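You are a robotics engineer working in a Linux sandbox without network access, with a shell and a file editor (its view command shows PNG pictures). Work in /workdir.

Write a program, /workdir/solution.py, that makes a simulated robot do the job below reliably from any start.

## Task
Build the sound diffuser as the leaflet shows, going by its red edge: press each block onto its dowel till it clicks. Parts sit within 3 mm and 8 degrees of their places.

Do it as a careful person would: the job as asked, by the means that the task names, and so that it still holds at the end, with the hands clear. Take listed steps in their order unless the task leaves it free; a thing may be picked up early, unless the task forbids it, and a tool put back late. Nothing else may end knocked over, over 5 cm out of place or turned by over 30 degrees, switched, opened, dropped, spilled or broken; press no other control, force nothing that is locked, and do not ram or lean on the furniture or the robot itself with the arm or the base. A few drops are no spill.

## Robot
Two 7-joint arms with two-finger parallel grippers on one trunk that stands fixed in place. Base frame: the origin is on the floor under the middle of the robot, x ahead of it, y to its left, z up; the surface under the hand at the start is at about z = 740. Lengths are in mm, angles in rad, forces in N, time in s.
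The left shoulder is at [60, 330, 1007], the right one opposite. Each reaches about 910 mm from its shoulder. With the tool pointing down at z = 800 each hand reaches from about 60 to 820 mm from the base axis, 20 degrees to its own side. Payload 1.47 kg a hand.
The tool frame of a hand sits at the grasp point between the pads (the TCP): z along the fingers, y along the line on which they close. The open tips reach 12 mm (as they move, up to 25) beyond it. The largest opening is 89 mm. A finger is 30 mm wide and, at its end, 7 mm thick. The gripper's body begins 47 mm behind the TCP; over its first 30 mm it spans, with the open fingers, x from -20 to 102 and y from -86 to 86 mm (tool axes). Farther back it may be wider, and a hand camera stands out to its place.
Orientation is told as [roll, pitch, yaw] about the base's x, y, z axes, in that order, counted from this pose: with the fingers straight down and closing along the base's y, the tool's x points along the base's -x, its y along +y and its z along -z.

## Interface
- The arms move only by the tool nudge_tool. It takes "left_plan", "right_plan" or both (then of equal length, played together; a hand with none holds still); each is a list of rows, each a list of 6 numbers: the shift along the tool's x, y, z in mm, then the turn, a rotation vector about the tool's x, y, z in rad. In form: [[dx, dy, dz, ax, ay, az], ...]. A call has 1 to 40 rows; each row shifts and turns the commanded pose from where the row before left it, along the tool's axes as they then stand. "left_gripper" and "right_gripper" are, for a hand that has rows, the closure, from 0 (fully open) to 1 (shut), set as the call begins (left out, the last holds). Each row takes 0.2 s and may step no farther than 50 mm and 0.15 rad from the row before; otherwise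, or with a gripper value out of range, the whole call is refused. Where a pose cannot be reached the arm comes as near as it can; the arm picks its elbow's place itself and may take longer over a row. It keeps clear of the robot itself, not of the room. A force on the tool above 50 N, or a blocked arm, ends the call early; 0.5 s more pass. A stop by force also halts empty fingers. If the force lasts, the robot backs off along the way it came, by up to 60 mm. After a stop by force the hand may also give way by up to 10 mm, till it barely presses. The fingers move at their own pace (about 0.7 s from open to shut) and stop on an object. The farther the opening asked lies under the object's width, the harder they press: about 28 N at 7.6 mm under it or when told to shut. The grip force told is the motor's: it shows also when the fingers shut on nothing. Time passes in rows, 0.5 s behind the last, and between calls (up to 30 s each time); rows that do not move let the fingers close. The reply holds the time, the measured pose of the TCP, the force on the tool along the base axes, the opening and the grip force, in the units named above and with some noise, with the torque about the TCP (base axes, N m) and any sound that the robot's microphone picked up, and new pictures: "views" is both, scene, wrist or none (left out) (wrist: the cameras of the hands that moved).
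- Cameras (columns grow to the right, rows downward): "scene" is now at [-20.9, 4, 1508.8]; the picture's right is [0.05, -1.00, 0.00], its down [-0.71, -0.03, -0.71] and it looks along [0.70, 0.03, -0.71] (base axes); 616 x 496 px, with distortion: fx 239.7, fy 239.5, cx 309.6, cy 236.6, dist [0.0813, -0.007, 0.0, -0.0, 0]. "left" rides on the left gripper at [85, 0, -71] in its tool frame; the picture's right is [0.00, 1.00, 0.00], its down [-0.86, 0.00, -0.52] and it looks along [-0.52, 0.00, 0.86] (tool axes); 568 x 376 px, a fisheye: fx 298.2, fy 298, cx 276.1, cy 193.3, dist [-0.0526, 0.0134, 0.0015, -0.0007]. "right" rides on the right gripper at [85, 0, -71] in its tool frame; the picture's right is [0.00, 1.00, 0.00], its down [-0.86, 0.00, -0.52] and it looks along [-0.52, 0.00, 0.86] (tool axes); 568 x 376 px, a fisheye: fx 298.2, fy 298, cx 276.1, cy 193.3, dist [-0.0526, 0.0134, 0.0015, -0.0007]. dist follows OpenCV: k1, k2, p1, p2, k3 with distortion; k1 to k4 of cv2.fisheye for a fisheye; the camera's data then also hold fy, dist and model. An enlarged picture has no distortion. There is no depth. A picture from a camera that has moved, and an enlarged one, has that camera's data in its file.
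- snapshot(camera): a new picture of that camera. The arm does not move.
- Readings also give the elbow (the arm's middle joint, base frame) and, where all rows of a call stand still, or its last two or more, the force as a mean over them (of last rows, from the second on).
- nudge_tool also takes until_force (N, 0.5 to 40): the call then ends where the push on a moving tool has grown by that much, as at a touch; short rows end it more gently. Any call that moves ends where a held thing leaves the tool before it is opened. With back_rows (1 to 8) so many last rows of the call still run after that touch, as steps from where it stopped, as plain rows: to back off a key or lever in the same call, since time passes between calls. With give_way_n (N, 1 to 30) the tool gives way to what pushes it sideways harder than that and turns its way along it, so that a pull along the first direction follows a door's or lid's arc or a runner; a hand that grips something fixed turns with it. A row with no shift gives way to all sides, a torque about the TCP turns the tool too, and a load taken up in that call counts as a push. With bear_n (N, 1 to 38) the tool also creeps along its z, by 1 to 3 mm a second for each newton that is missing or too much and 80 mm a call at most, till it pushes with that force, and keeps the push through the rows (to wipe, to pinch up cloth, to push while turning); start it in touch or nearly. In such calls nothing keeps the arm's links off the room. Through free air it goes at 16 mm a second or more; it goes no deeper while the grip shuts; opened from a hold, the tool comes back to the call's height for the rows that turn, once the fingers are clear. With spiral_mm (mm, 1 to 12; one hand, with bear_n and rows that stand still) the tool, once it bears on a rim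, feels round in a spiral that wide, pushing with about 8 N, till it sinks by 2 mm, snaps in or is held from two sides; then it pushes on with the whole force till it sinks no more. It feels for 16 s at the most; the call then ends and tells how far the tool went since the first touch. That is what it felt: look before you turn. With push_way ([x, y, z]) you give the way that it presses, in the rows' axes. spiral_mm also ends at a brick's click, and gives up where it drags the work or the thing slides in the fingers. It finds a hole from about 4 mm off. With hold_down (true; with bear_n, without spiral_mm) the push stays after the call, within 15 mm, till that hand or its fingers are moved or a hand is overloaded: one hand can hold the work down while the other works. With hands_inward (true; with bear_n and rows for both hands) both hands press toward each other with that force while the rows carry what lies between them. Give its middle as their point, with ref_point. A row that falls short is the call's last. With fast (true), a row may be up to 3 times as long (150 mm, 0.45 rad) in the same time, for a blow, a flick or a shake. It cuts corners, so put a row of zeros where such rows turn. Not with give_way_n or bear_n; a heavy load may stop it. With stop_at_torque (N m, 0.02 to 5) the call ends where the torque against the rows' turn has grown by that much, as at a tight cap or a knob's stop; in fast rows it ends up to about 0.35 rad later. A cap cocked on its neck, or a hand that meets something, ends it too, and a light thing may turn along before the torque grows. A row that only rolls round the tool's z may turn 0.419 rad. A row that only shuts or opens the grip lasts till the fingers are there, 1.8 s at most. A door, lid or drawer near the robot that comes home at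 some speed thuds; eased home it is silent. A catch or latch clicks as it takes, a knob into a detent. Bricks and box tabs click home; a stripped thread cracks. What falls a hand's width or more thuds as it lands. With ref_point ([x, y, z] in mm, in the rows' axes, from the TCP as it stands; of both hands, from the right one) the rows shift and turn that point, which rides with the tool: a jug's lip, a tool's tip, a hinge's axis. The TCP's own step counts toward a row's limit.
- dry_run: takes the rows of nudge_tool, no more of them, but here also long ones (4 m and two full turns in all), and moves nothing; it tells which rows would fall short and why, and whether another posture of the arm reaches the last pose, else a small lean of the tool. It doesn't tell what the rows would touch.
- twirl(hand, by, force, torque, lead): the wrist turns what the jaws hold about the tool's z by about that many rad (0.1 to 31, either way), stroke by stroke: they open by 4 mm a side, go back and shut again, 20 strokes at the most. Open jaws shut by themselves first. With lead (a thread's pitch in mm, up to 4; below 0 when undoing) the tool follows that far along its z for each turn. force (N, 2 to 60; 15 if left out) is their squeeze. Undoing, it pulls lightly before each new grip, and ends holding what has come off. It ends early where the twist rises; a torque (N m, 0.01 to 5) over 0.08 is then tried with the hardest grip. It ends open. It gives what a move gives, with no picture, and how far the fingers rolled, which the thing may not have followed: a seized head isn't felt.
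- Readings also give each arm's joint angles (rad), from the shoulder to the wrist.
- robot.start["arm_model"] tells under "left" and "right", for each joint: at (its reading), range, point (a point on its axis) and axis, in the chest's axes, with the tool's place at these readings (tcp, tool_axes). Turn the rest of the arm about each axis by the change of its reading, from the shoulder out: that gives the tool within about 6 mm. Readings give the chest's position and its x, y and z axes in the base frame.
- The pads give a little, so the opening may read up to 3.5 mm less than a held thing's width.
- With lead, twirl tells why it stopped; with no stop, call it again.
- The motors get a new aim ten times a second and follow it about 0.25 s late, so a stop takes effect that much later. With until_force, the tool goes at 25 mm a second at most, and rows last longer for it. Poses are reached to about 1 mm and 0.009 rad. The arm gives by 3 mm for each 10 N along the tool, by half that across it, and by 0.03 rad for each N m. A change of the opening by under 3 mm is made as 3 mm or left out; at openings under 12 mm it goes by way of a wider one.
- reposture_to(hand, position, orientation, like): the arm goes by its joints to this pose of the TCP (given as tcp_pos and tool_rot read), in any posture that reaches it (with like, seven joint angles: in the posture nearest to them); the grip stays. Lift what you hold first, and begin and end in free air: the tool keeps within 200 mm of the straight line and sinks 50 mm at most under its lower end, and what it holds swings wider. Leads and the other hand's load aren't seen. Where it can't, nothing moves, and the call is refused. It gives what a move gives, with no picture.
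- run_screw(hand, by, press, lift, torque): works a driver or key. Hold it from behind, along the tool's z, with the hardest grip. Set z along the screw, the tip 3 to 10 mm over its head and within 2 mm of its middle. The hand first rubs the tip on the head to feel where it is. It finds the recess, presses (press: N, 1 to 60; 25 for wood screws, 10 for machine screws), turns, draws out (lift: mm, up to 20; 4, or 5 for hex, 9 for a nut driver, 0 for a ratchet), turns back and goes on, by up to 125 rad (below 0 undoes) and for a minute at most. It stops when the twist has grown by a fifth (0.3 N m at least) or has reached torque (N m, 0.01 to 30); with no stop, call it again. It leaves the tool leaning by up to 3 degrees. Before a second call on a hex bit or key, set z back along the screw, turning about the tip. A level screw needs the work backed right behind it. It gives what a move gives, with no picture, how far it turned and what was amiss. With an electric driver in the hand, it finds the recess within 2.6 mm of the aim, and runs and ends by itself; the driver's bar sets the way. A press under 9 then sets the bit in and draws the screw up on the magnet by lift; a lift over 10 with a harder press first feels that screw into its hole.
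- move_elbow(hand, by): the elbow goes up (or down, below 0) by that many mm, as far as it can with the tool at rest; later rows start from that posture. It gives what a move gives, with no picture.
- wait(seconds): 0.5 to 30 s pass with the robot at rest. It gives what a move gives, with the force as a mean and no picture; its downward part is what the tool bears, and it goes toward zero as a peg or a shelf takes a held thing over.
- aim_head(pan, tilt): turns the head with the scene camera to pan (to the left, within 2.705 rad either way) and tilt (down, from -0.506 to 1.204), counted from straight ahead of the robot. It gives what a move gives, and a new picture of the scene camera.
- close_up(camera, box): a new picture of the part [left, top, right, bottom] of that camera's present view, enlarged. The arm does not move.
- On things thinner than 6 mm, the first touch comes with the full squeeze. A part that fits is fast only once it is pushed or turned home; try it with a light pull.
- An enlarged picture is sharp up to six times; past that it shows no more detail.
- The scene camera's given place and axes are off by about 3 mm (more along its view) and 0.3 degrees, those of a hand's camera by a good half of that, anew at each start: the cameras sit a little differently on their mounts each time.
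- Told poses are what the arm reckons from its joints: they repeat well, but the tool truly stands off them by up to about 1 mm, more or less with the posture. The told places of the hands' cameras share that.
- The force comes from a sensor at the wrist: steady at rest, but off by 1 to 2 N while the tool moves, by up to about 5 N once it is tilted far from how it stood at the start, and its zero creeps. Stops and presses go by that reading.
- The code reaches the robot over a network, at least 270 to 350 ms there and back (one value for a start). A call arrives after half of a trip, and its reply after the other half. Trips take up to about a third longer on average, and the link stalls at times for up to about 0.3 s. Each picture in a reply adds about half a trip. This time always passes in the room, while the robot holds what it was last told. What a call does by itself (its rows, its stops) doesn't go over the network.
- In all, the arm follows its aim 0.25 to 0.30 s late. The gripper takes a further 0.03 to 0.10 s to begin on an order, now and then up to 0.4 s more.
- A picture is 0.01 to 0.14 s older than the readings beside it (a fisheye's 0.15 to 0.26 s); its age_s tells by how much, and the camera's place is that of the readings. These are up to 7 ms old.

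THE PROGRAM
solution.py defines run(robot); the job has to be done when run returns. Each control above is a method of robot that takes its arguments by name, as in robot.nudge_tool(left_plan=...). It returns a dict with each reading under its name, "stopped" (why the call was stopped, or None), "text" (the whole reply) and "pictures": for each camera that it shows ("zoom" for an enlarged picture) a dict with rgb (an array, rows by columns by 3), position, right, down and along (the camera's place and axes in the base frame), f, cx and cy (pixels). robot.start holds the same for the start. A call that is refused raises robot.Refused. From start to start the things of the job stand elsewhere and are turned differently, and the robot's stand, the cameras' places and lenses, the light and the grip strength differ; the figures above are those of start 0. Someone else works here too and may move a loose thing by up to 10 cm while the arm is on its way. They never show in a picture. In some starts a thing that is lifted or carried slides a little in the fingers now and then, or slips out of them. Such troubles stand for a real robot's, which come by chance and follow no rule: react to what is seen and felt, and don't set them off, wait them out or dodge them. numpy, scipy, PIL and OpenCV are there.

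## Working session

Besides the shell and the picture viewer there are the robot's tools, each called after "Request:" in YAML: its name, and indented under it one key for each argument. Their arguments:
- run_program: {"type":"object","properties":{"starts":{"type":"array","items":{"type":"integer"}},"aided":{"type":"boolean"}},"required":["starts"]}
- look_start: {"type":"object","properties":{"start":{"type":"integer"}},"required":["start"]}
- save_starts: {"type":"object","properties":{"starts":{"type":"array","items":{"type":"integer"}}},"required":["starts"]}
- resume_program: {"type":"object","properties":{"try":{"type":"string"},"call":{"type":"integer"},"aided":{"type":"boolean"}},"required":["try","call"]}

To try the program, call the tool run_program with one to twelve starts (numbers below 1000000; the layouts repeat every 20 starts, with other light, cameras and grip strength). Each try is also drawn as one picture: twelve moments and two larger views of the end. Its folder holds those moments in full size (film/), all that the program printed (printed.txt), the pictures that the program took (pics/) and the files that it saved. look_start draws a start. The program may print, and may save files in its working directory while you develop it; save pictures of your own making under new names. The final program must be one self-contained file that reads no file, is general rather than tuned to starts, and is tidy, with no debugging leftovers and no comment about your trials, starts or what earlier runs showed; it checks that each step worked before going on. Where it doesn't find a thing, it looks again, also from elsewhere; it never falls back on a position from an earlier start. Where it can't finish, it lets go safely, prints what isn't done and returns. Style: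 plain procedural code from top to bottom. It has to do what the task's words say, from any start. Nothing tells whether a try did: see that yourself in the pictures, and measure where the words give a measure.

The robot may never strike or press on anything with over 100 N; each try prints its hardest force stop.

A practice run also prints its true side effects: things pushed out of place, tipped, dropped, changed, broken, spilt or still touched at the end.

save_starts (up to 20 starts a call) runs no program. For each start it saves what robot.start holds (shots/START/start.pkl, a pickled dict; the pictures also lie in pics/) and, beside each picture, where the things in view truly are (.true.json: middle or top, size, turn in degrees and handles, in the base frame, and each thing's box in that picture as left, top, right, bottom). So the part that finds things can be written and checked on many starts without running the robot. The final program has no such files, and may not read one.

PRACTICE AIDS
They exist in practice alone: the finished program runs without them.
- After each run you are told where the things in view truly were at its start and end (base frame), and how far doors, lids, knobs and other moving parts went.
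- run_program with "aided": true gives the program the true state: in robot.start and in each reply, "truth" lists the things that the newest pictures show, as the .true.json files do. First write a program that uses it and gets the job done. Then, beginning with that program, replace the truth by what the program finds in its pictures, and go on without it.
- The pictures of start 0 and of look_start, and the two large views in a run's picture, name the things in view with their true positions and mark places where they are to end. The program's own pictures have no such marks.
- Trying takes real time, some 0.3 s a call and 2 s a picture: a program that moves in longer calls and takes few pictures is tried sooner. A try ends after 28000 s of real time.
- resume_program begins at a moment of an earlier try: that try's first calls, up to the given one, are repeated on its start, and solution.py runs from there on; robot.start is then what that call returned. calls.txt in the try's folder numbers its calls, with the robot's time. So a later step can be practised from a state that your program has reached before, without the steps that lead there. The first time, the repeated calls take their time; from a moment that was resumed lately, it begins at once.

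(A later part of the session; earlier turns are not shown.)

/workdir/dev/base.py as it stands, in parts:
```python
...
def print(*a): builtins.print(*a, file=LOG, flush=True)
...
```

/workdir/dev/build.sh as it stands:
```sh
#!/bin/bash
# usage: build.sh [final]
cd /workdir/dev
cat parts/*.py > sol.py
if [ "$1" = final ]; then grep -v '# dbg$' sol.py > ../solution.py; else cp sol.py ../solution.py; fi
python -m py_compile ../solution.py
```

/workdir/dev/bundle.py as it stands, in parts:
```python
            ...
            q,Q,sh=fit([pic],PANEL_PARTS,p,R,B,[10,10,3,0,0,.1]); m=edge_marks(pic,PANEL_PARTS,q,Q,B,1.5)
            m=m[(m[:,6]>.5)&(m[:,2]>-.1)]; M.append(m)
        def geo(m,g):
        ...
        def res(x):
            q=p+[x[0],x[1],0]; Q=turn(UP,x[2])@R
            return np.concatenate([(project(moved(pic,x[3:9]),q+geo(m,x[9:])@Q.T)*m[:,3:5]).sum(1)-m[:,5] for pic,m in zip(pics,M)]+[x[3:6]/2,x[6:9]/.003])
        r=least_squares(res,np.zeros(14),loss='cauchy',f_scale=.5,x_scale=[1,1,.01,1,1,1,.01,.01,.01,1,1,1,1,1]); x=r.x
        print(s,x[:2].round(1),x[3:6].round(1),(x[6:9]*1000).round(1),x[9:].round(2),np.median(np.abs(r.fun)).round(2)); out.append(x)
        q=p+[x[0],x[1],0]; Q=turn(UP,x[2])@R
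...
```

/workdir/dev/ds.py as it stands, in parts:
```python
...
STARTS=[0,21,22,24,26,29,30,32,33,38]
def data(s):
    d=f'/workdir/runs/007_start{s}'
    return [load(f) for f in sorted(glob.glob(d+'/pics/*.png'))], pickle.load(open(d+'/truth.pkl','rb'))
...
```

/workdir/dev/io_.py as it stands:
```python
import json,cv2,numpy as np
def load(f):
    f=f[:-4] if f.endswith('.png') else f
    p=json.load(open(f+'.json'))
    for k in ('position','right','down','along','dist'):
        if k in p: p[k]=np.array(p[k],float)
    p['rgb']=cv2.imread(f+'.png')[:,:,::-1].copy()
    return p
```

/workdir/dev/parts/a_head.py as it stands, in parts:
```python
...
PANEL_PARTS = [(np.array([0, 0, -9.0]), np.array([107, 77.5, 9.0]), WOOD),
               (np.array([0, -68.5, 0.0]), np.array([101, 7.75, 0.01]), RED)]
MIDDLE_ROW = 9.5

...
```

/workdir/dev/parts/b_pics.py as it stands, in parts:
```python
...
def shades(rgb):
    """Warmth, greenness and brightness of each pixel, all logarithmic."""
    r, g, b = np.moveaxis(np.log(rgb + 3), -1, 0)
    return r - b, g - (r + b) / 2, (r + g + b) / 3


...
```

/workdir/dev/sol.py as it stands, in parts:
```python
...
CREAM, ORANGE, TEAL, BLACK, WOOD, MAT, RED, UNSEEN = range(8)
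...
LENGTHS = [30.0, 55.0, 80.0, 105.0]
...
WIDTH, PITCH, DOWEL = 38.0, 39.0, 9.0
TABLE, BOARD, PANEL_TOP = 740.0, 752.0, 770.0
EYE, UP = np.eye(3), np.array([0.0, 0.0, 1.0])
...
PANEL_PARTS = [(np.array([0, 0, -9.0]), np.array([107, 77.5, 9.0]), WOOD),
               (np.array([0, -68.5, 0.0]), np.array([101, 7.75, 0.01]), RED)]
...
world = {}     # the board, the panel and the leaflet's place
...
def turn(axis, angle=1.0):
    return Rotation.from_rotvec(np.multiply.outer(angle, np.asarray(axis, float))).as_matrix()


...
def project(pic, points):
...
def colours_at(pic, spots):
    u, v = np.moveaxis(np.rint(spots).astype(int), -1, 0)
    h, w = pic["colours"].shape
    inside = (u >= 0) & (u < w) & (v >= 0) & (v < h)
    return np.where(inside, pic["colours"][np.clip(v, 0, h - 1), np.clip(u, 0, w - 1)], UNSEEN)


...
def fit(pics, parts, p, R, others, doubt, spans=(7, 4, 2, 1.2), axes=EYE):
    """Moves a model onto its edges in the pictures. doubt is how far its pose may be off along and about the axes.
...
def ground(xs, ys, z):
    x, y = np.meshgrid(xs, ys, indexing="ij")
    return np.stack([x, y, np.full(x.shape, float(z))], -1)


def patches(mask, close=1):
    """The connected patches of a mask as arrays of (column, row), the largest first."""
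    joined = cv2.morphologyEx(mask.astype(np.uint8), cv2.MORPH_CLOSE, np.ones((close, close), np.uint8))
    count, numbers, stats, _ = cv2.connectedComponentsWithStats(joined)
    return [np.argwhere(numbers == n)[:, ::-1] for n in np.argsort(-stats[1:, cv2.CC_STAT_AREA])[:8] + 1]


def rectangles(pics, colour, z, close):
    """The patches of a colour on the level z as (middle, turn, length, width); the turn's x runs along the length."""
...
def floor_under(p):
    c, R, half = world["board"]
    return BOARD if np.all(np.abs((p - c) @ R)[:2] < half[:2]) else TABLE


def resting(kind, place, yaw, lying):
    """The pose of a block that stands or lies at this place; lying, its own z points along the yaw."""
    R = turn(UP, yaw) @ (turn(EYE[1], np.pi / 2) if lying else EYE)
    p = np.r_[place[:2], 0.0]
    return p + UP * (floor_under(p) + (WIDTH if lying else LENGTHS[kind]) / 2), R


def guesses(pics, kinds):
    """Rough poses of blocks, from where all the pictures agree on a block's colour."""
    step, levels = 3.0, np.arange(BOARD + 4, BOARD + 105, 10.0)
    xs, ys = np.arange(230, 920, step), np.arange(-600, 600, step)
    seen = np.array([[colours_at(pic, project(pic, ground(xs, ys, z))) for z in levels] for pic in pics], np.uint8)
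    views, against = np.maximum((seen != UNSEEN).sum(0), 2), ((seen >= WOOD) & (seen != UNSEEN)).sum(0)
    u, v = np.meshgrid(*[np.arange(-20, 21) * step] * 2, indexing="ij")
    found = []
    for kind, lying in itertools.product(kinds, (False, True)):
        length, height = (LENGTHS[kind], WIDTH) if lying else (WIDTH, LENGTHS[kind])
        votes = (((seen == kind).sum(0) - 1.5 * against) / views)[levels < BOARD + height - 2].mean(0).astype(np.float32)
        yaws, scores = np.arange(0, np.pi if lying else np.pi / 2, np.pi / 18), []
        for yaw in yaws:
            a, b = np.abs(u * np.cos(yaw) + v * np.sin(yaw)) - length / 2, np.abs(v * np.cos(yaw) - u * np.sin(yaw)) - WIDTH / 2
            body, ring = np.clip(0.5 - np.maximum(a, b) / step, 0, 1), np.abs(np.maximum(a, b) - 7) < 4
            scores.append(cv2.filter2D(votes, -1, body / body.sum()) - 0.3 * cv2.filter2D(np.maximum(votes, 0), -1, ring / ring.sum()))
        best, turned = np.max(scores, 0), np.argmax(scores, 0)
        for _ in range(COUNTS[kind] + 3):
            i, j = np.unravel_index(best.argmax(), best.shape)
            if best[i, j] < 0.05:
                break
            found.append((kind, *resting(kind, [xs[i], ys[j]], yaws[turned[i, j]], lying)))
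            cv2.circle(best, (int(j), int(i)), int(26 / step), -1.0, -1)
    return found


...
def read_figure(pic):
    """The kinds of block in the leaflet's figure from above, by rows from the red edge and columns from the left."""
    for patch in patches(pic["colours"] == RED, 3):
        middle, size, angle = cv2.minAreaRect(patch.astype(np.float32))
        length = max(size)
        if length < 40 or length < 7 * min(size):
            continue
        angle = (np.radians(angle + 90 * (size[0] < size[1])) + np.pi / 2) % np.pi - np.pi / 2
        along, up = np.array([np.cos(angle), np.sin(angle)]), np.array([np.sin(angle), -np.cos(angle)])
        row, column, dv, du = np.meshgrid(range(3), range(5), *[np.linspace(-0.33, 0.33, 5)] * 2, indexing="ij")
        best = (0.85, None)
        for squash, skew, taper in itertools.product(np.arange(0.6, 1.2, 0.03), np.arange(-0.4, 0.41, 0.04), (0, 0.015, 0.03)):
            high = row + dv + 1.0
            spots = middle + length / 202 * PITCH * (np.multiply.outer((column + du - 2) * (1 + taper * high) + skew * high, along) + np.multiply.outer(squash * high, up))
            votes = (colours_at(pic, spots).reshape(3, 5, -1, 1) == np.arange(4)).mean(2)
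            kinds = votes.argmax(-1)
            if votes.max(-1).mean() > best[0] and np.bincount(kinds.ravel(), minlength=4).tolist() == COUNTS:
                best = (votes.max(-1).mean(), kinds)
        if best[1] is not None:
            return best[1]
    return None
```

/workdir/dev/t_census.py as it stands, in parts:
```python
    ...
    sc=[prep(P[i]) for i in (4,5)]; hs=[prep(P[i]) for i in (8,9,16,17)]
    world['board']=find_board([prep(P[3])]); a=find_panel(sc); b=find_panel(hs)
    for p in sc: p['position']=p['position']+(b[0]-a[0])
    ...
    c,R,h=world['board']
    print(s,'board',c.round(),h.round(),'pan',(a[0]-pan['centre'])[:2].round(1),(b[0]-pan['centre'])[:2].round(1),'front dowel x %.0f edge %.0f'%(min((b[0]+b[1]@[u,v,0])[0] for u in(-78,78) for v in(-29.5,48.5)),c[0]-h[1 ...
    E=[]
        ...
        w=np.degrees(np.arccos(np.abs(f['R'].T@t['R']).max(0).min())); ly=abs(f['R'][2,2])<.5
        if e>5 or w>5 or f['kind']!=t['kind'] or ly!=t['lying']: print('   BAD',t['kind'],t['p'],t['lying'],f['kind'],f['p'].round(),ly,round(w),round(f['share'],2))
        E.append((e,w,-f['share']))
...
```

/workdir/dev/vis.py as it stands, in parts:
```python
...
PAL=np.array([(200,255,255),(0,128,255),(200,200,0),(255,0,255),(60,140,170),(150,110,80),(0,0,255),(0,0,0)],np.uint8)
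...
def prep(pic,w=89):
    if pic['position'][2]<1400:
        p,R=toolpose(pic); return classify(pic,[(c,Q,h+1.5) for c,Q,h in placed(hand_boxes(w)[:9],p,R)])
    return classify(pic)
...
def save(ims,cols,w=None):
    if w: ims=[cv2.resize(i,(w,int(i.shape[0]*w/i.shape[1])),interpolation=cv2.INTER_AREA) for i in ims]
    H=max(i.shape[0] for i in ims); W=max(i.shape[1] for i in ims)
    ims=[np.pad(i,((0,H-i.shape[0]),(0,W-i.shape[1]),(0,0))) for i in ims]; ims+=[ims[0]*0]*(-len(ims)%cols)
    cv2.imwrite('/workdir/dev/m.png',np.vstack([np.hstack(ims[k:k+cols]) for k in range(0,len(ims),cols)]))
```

View /workdir/dev/m.png

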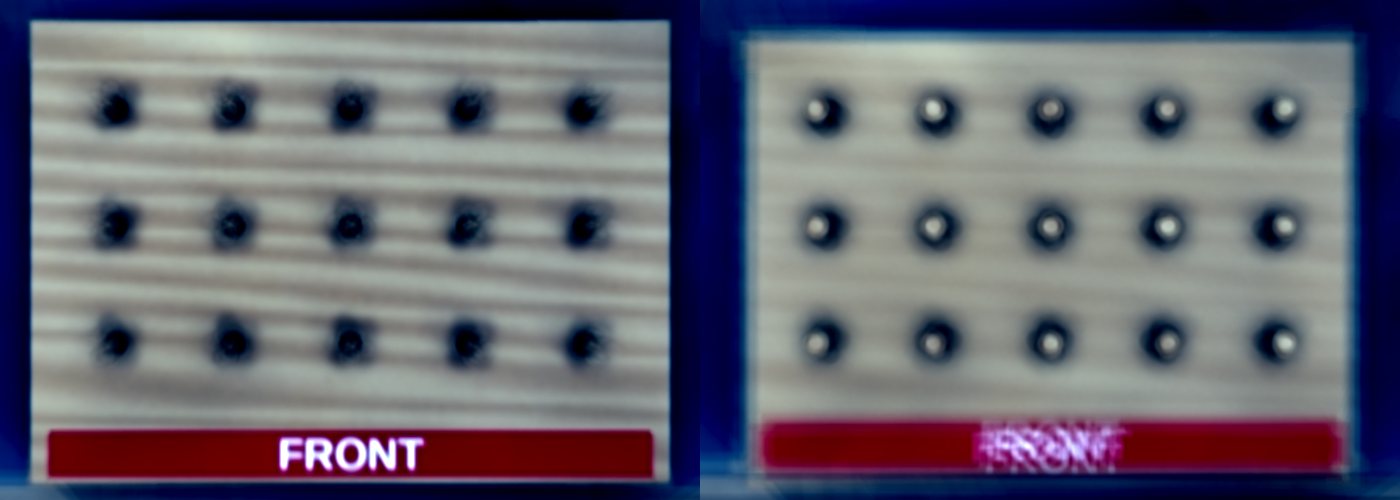

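```bash
cd /workdir/dev; sed -e 's/m=m\[(m\[:,6\]>.5)&(m\[:,2\]>-.1)\]/m=m[(m[:,6]>.5)\&(m[:,2]>-.1)\&(m[:,1]>-77.4)]/' -e 's/+\[x\[3:6\]\/2,x\[6:9\]\/.003\]/+[x[3:6]\/2,x[6:9]\/.003,x[[9,11]]*100]/' -e "s/loss='cauchy',f_scale=.5/loss='soft_l1',f_scale=.4/" -e 's/^        print(s,x/        0 and print(s,x/' bundle.py > bundle2.py; python bundle2.py; python - <<'E'
import pickle,numpy as np,cv2
a0,a=pickle.load(open('acc.pkl','rb')); g=a.mean(2)
R=[]
for y in (47.5,8.5,-30.5):
    for x in (-78,-39,0,39,78):
        u,v=int(350+3*x),int(round(250-3*y)); w=g[v-11:v+12,u-11:u+12]; w=np.maximum(w-(w.min()+w.max())/2,0)*(np.hypot(*np.mgrid[-11:12,-11:12])<11.5)
        Y,X=np.mgrid[-11:12,-11:12]; R.append(((u+(w*X).sum()/w.sum()-350)/3,(250-v-(w*Y).sum()/w.sum())/3))
print(np.round(R,1).reshape(3,5,2).transpose(2,0,1))
c=a0[:,100:250].mean(1); d=np.linalg.norm(np.gradient(c,axis=0),axis=1)
print([(round((250-i)/3,1),round(d[i],1)) for i in range(1,499) if d[i]>3 and d[i]>=max(d[i-1],d[i+1])])
E
```

```text
[-0.06 -0.31  0.    0.27 -0.03 -1.31  0.   -0.   -0.   -0.   -0.45 -0.
  1.45  1.03] [0.62 0.72 0.01 1.45 0.7  1.71 0.   0.   0.   0.   0.08 0.   0.12 0.08]
[[[-78.5 -39.1   0.3  38.9  78.5]
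  [-78.1 -39.2  -0.   39.3  78.6]
  [-78.2 -39.3   0.3  39.6  78.6]]

 [[ 47.7  47.8  48.   47.9  48.2]
  [  8.6   8.5   8.5   8.5   8.9]
  [-30.5 -30.9 -30.5 -30.3 -30.4]]]
[(77.7, np.float64(37.0)), (58.7, np.float64(3.5)), (41.3, np.float64(4.4)), (14.3, np.float64(3.1)), (-1.0, np.float64(3.5)), (-26.7, np.float64(3.7)), (-55.0, np.float64(3.3)), (-59.7, np.float64(27.9)), (-74.7, np.float64(24.2)), (-77.3, np.float64(20.1))]
```

```bash
cd /workdir/dev; sed -i 's/(np.array(\[0, -68.5, 0.0\]), np.array(\[101, 7.75, 0.01\]), RED)/(np.array([0, -67.25, 0.0]), np.array([100.55, 7.55, 0.01]), RED)/; s/MIDDLE_ROW = 9.5/MIDDLE_ROW = 8.5/' parts/a_head.py; cat parts/*.py > sol.py; sed -i 's/b=find_panel(hs)/b=fit(hs,PANEL_PARTS,*a,[],[10,10,0,0,0,.1],(10,6,3,2))/' t_census.py; python t_census.py
```

```text
0 board [695. -48. 746.] [372. 170.   6.] pan [0.6 0.9] [0.  3.2] front dowel x 586 edge 525 None 15 t 0.8 4.0
   BAD 3 [ 796. -227.  771.] True 3 [ 796. -225.  770.] True 41 0.82
   BAD 3 [ 790. -301.  771.] True 3 [ 789. -299.  771.] True 28 0.9
   BAD 1 [739. 319. 771.] True 1 [742. 324. 768.] True 0 0.67
    mean [ 3.02  5.64 -0.74] max [ 6.15 41.25 -0.51]
21 board [681. -92. 746.] [367. 145.   6.] pan [5.6 2. ] [1.5 0.5] front dowel x 587 edge 536 HTLHT LSTSH HLSTL 15 t 0.4 3.8
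    mean [ 1.84  0.76 -0.78] max [ 2.27  2.15 -0.59]
22 board [ 669. -104.  746.] [366. 143.   6.] pan [-3.5 -5.3] [-0.8 -0.8] front dowel x 586 edge 526 HTLHT LSTSH HLSTL 15 t 0.4 3.8
   BAD 3 [820.  18. 771.] True 3 [821.  18. 760.] True 19 0.45
   BAD 3 [ 790. -265.  771.] True 3 [ 790. -267.  770.] True 43 0.93
   BAD 3 [782. 112. 771.] True 3 [784. 112. 766.] True 3 0.66
   BAD 3 [ 779. -351.  771.] True 3 [ 779. -352.  769.] True 34 0.88
   BAD 1 [ 678. -449.  771.] True 1 [ 678. -451.  770.] True 36 0.89
    mean [ 2.92  9.53 -0.78] max [11.25 43.46 -0.45]
24 board [702. -44. 746.] [370. 186.   6.] pan [-5.   3.8] [-0.   0.9] front dowel x 586 edge 516 HTLHT LSTSH HLSTL 15 t 0.4 3.6
   BAD 3 [772. 197. 771.] True 3 [771. 199. 771.] True 43 0.89
   BAD 1 [677. 304. 771.] True 1 [677. 306. 772.] True 44 0.83
   BAD 0 [533. 283. 767.] False 0 [533. 285. 769.] True 0 0.64
    mean [ 2.37  6.4  -0.78] max [ 3.34 43.92 -0.64]Traceback (most recent call last):
  File "/workdir/dev/t_census.py", line 7, in <module>
    world['board']=find_board([prep(P[3])]); a=find_panel(sc); b=fit(hs,PANEL_PARTS,*a,[],[10,10,0,0,0,.1],(10,6,3,2))
                                                                 ~~~^^^^^^^^^^^^^^^^^^^^^^^^^^^^^^^^^^^^^^^^^^^^^^^^^^
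TypeError: Value after * must be an iterable, not NoneType
```

```bash
cd /workdir/dev; rm -f m.png; python t_census.py 22 >/dev/null; python - <<'E'
from ds import data
from vis import *
P,T=data(26); sc=[prep(P[i]) for i in (4,5)]
print([(a.round(),l,w) for a,b,l,w in rectangles(sc,RED,770,30)])
E
```

```text
[(array([933., 113., 770.]), 118.0, 30.0), (array([613., -80., 770.]), 91.23157501220703, 14.310833930969238), (array([519., -35., 770.]), 93.91485595703125, 14.310833930969238), (array([675., 317., 770.]), 6.0, 2.0)]
```

View /workdir/dev/m.png

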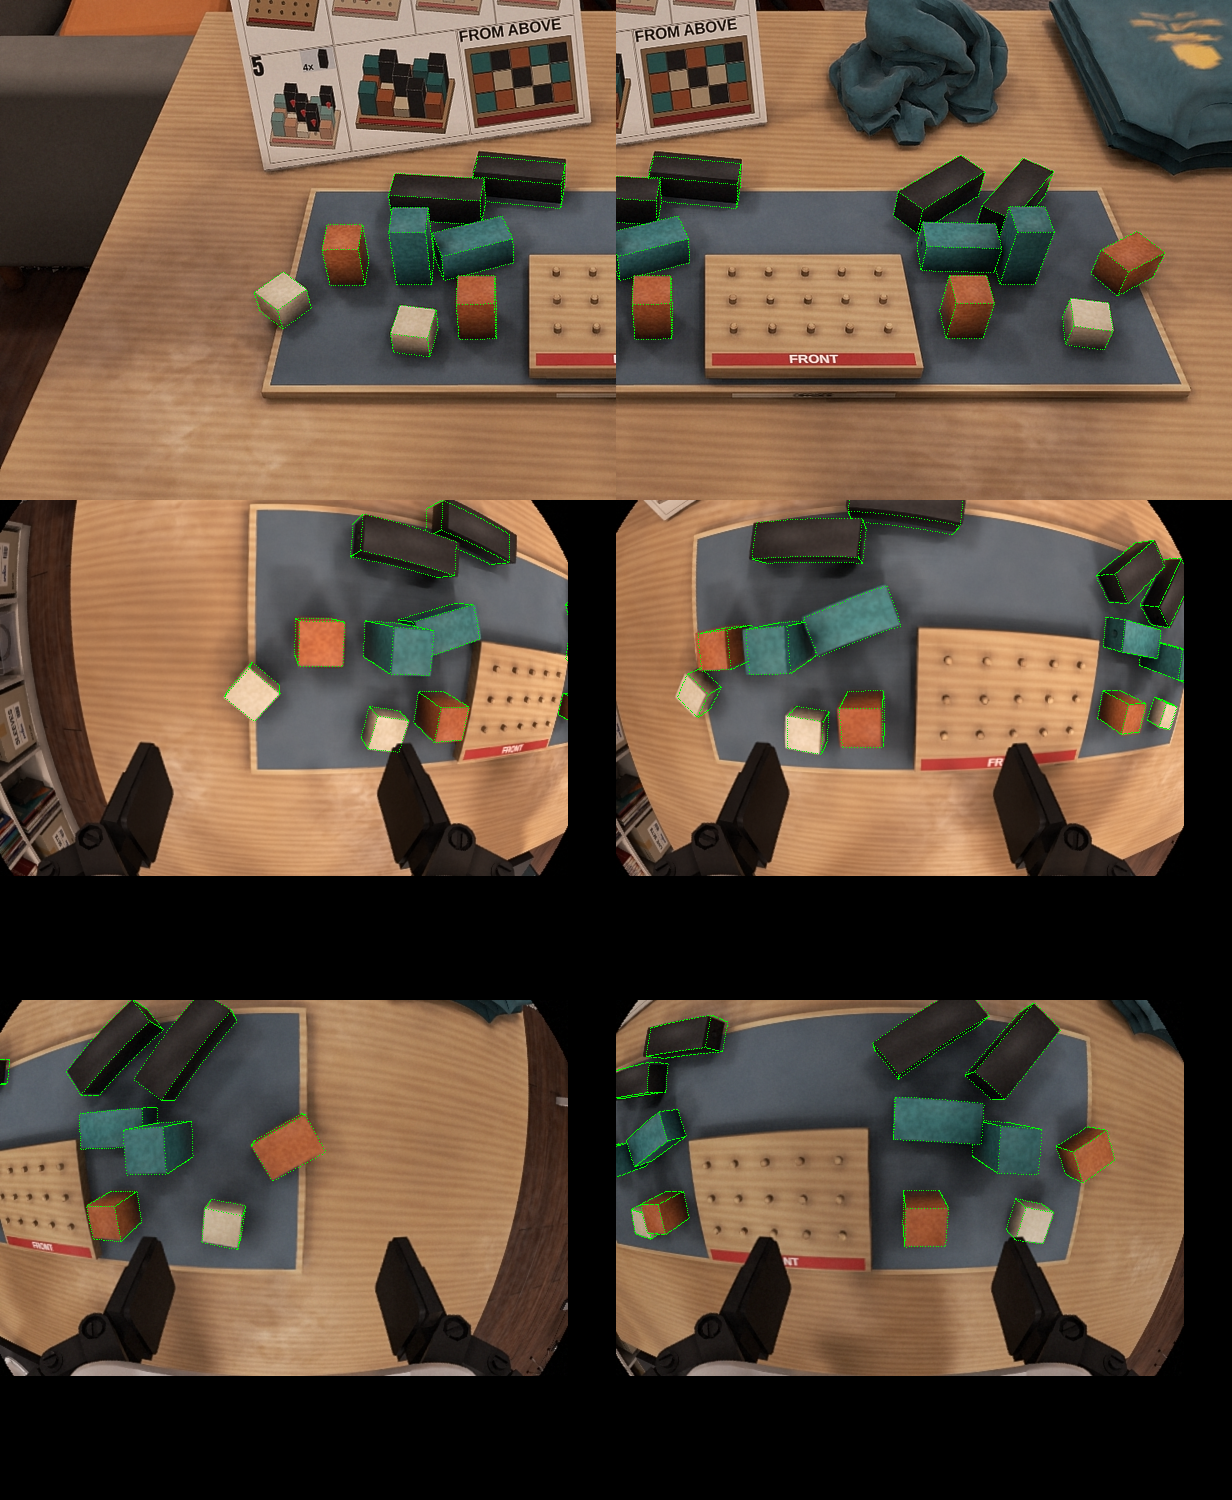

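```bash
cd /workdir/dev; python - <<'E'
s=open('parts/c_find.py').read()
a=s.index('def patches'); b=s.index('def resting')
s=s[:a]+'''def patches(mask, bridge=1):
    """The patches of a mask as arrays of (column, row), the largest first; gaps narrower than bridge don't part them."""
    numbers = cv2.connectedComponents(cv2.dilate(mask.astype(np.uint8), np.ones((bridge, bridge), np.uint8)))[1] * mask
    sizes = np.bincount(numbers.ravel())[1:]
    return [np.argwhere(numbers == n + 1)[:, ::-1] for n in np.argsort(-sizes)[:8]]


def long_box(spots):
    """The middle, direction, length and width of the smallest rectangle round these spots."""
    middle, size, angle = cv2.minAreaRect(spots.astype(np.float32))
    return np.array(middle), np.radians(angle + 90 * (size[0] < size[1])), max(size), min(size)


def flat_patches(pics, colour, z, bridge):
    """The patches of a colour on the level z, as arrays of (x, y)."""
    xs, ys = np.arange(250, 950, 2.0), np.arange(-650, 650, 2.0)
    seen = np.array([colours_at(pic, project(pic, ground(xs, ys, z))) for pic in pics])
    mask = (seen == colour).sum(0) * 2 >= np.maximum((seen != UNSEEN).sum(0), 1)
    return [np.c_[xs[p[:, 1]], ys[p[:, 0]]] for p in patches(cv2.medianBlur(mask.astype(np.uint8), 3) > 0, bridge)]


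def find_board(pics):
    """The box of the work board: its mat and the rim round it."""
    for patch in flat_patches(pics, MAT, BOARD, 3):
        spans = []
        for axis, share in ((0, 0.35), (1, 0.2)):
            values, counts = np.unique(patch[:, axis], return_counts=True)
            spans.append(values[counts > share * counts.max()][[0, -1]])
        if np.ptp(spans[0]) > 200 and np.ptp(spans[1]) > 400:
            return np.r_[np.mean(spans, 1), BOARD - 6], EYE, np.r_[np.ptp(spans, axis=1) / 2 + 10, 6]
    return None


def find_panel(pics):
    """The panel's pose, by its red stripe and then by its edges."""
    best = (None, None, 0.5)
    for patch in flat_patches(pics, RED, PANEL_TOP, 30):
        middle, angle, length, width = long_box(patch)
        if 150 < length < 230 and width < 35:
            for R in turn(UP, [angle, angle + np.pi]):
                p = np.r_[middle, PANEL_TOP] - R @ PANEL_PARTS[1][0]
                best = max(best, fit(pics, PANEL_PARTS, p, R, [], [10, 10, 0, 0, 0, 0.1], (12, 7, 4, 2)), key=lambda f: f[2])
    return None if best[0] is None else best[:2]


def inside_board(p):
    """How far a place lies within the board's edge."""
    middle, _, half = world["board"]
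    return (half - np.abs(p - middle))[..., :2].min(-1)


'''+s[b:]
s=s.replace('''def resting(kind, place, yaw, lying):''','''def resting(kind, place, floor, yaw, lying):''').replace('''    p = np.r_[place[:2], 0.0]
    return p + UP * (floor_under(p) + (WIDTH if lying else LENGTHS[kind]) / 2), R''','''    return np.r_[place, floor + (WIDTH if lying else LENGTHS[kind]) / 2], R''')
s=s.replace('''            found.append((kind, *resting(kind, [xs[i], ys[j]], yaws[turned[i, j]], lying)))
''','''            within = inside_board(np.array([xs[i], ys[j], 0]))
            for floor in [BOARD] * int(within > -20) + [TABLE] * int(within < 0):
                found.append((kind, *resting(kind, [xs[i], ys[j]], floor, yaws[turned[i, j]], lying)))
''')
a=s.index('        middle, size, angle = cv2.minAreaRect(patch.astype(np.float32))\n        length'); b=s.index('        along, up = np.array([np.cos')
s=s[:a]+'''        middle, angle, length, width = long_box(patch)
        if length < 40 or length < 7 * width:
            continue
        angle = (angle + np.pi / 2) % np.pi - np.pi / 2
'''+s[b:]
open('parts/c_find.py','w').write(s)
E
cat parts/*.py > sol.py; sed -i "s/world\['board'\]=find_board(\[prep(P\[3\])\]); //; s/^    pan=\[t/    world['board']=find_board(sc); pan=[t/; s/c\[0\]-h\[1\]/c[0]-h[0]/; s/if e>5 or w>5 or/if e>6 or f['share']<.5 or/" t_census.py; python t_census.py; python - <<'E'
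from ds import data
from vis import *
P,T=data(0); p=prep(P[7]); print([np.round(long_box(x)[1:],1) for x in patches(p['colours']==RED,3)])
save([p['rgb'][:,:,::-1],PAL[p['colours']]],2)
E
```

```text
0 board [672. -46. 746.] [148. 370.   6.] pan [0.6 0.9] [0.  3.2] front dowel x 586 edge 524 None 15 t 0.7 3.6
   BAD 1 [739. 319. 771.] True 1 [742. 324. 768.] True 1 0.67
    mean [ 3.02  5.64 -0.74] max [ 6.15 41.25 -0.5 ]
21 board [ 675. -232.  746.] [151. 234.   6.] pan [5.6 2. ] [1.5 0.5] front dowel x 587 edge 524 HTLHT LSTSH HLSTL 15 t 0.4 3.6
   BAD 3 [816.  76. 771.] True 3 [818.  78. 763.] True 1 0.74
   BAD 2 [686.  65. 792.] False 2 [686.  67. 783.] False 2 0.73
   BAD 2 [687. 137. 792.] False 2 [687. 140. 784.] False 1 0.51
   BAD 0 [570. 252. 767.] False 0 [573. 250. 761.] True 1 0.62
    mean [ 3.81  0.83 -0.74] max [ 9.54  1.87 -0.51]
22 board [ 672. -101.  746.] [148. 369.   6.] pan [-3.6 -5.3] [-0.8 -0.8] front dowel x 586 edge 524 HTLHT LSTSH HLSTL 15 t 0.4 3.8
    mean [ 2.46  9.57 -0.81] max [ 5.5  43.46 -0.64]
24 board [673. -48. 746.] [149. 370.   6.] pan [-5.   3.8] [-0.   0.9] front dowel x 586 edge 524 HTLHT LSTSH HLSTL 15 t 0.4 3.5
   BAD 0 [533. 283. 767.] False 0 [533. 285. 769.] True 0 0.64
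    mean [ 2.37  6.4  -0.78] max [ 3.33 43.92 -0.64]
26 board [673.   7. 746.] [149. 367.   6.] pan [-3.  -1.1] [-0.8  0.2] front dowel x 512 edge 524 HTLHT LSTSH HLSTL 15 t 0.4 3.8
    mean [ 1.88  1.52 -0.78] max [ 4.09  3.72 -0.56]
29 board [703. -87. 746.] [151. 371.   6.] pan [ 1.9 -2.8] [-0.6  3.3] front dowel x 616 edge 552 None 15 t 0.7 3.6
   BAD 3 [824. 116. 771.] True 3 [820. 120. 774.] True 5 0.73
    mean [ 3.27  3.66 -0.76] max [ 6.29 30.55 -0.58]
30 board [649. -35. 746.] [149. 369.   6.] pan [-3.9  5.8] [-2.  -0.5] front dowel x 563 edge 500 HTLHT LSTSH HLSTL 15 t 0.4 3.7
   BAD 3 [ 722. -140.  771.] True 3 [ 723. -141.  765.] True 1 0.71
   BAD 3 [ 770. -242.  771.] True 3 [ 772. -243.  765.] True 40 0.82
    mean [ 3.53  6.7  -0.73] max [ 6.75 43.   -0.54]
32 board [675. -36. 746.] [149. 368.   6.] pan [-0.2 -0.9] [-0.9  1.9] front dowel x 536 edge 526 HTLHT LSTSH HLSTL 15 t 0.4 4.0
    mean [ 2.59  1.76 -0.67] max [ 3.86 14.42 -0.51]
[array([ 1.1, 74.8, 23.6]), array([ 0.8, 65.1, 27.6]), array([  3.1, 100.4,   6.9]), array([ 0.1, 82.2,  4.5]), array([ 0.2, 59.7,  3.2]), array([ 1.2, 24.3, 10.6]), array([ 1.6, 10. ,  4. ]), array([0.9, 8.6, 4. ])]Traceback (most recent call last):
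  File "/workdir/dev/t_census.py", line 11, in <module>
    t1=time.time(); F=count_blocks(sc+hs,[])
                      ~~~~~~~~~~~~^^^^^^^^^^
  File "/workdir/dev/sol.py", line 358, in count_blocks
    for kind, p, R in guesses(pics, [k for k in range(4) if wanted(k)]):
                      ~~~~~~~^^^^^^^^^^^^^^^^^^^^^^^^^^^^^^^^^^^^^^^^^^
  File "/workdir/dev/sol.py", line 334, in guesses
    within = inside_board(np.array([xs[i], ys[j], 0]))
  File "/workdir/dev/sol.py", line 303, in inside_board
    middle, _, half = world["board"]
    ^^^^^^^^^^^^^^^
TypeError: cannot unpack non-iterable NoneType object
```

View /workdir/dev/m.png

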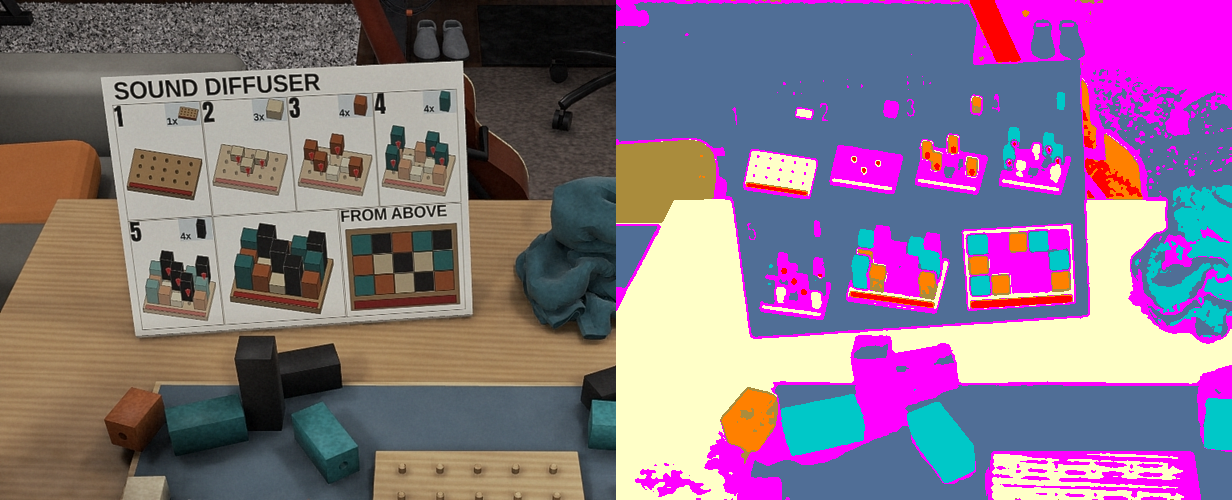

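```bash
cd /workdir/dev; python - <<'E'
from ds import data,STARTS
from vis import *
for s in STARTS[:6]:
    P,T=data(s); o=[]
    for i in (3,4,5,6,7,8,9,10,11,13,16,17,18,19,21):
        w,g,b=shades(cv2.GaussianBlur(P[i]['rgb'].astype(np.float32),(0,0),1.2))
        k=(w<0)&(w>-.4)&(abs(g)<.05)&(b>3.9)&(b<4.9); o.append('%5.2f/%.1f'%(np.median(w[k]),np.median(b[k])))
    print(s,' '.join(o))
E
```

```text
0 -0.03/4.2 -0.24/4.4 -0.25/4.5 -0.25/4.4 -0.25/4.5 -0.16/4.7 -0.16/4.6 -0.16/4.6 -0.15/4.5 -0.15/4.6 -0.20/4.5 -0.20/4.6 -0.19/4.6 -0.19/4.5 -0.19/4.4
21 -0.09/4.4 -0.09/4.3 -0.10/4.5 -0.09/4.4 -0.11/4.5 -0.15/4.5 -0.16/4.4 -0.15/4.5 -0.15/4.4 -0.16/4.5 -0.06/4.6 -0.06/4.6 -0.05/4.6 -0.05/4.5 -0.03/4.4
22 -0.06/4.5 -0.10/4.4 -0.11/4.4 -0.11/4.4 -0.11/4.5 -0.05/4.6 -0.05/4.5 -0.05/4.4 -0.05/4.5 -0.05/4.4 -0.13/4.3 -0.13/4.4 -0.12/4.4 -0.12/4.3 -0.12/4.3
24 -0.07/4.6 -0.19/4.4 -0.19/4.5 -0.18/4.4 -0.19/4.4 -0.17/4.4 -0.18/4.4 -0.16/4.3 -0.15/4.3 -0.17/4.4 -0.20/4.4 -0.21/4.4 -0.20/4.3 -0.20/4.2 -0.20/4.2
26 -0.09/4.5 -0.11/4.4 -0.11/4.6 -0.11/4.5 -0.12/4.6 -0.04/4.4 -0.04/4.5 -0.04/4.5 -0.04/4.6 -0.04/4.5 -0.16/4.5 -0.16/4.4 -0.16/4.4 -0.16/4.5 -0.15/4.4
29 -0.08/4.3 -0.29/4.6 -0.30/4.6 -0.29/4.6 -0.29/4.6 -0.25/4.6 -0.25/4.6 -0.25/4.5 -0.25/4.4 -0.25/4.5 -0.18/4.7 -0.18/4.7 -0.17/4.6 -0.17/4.6 -0.16/4.5
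```

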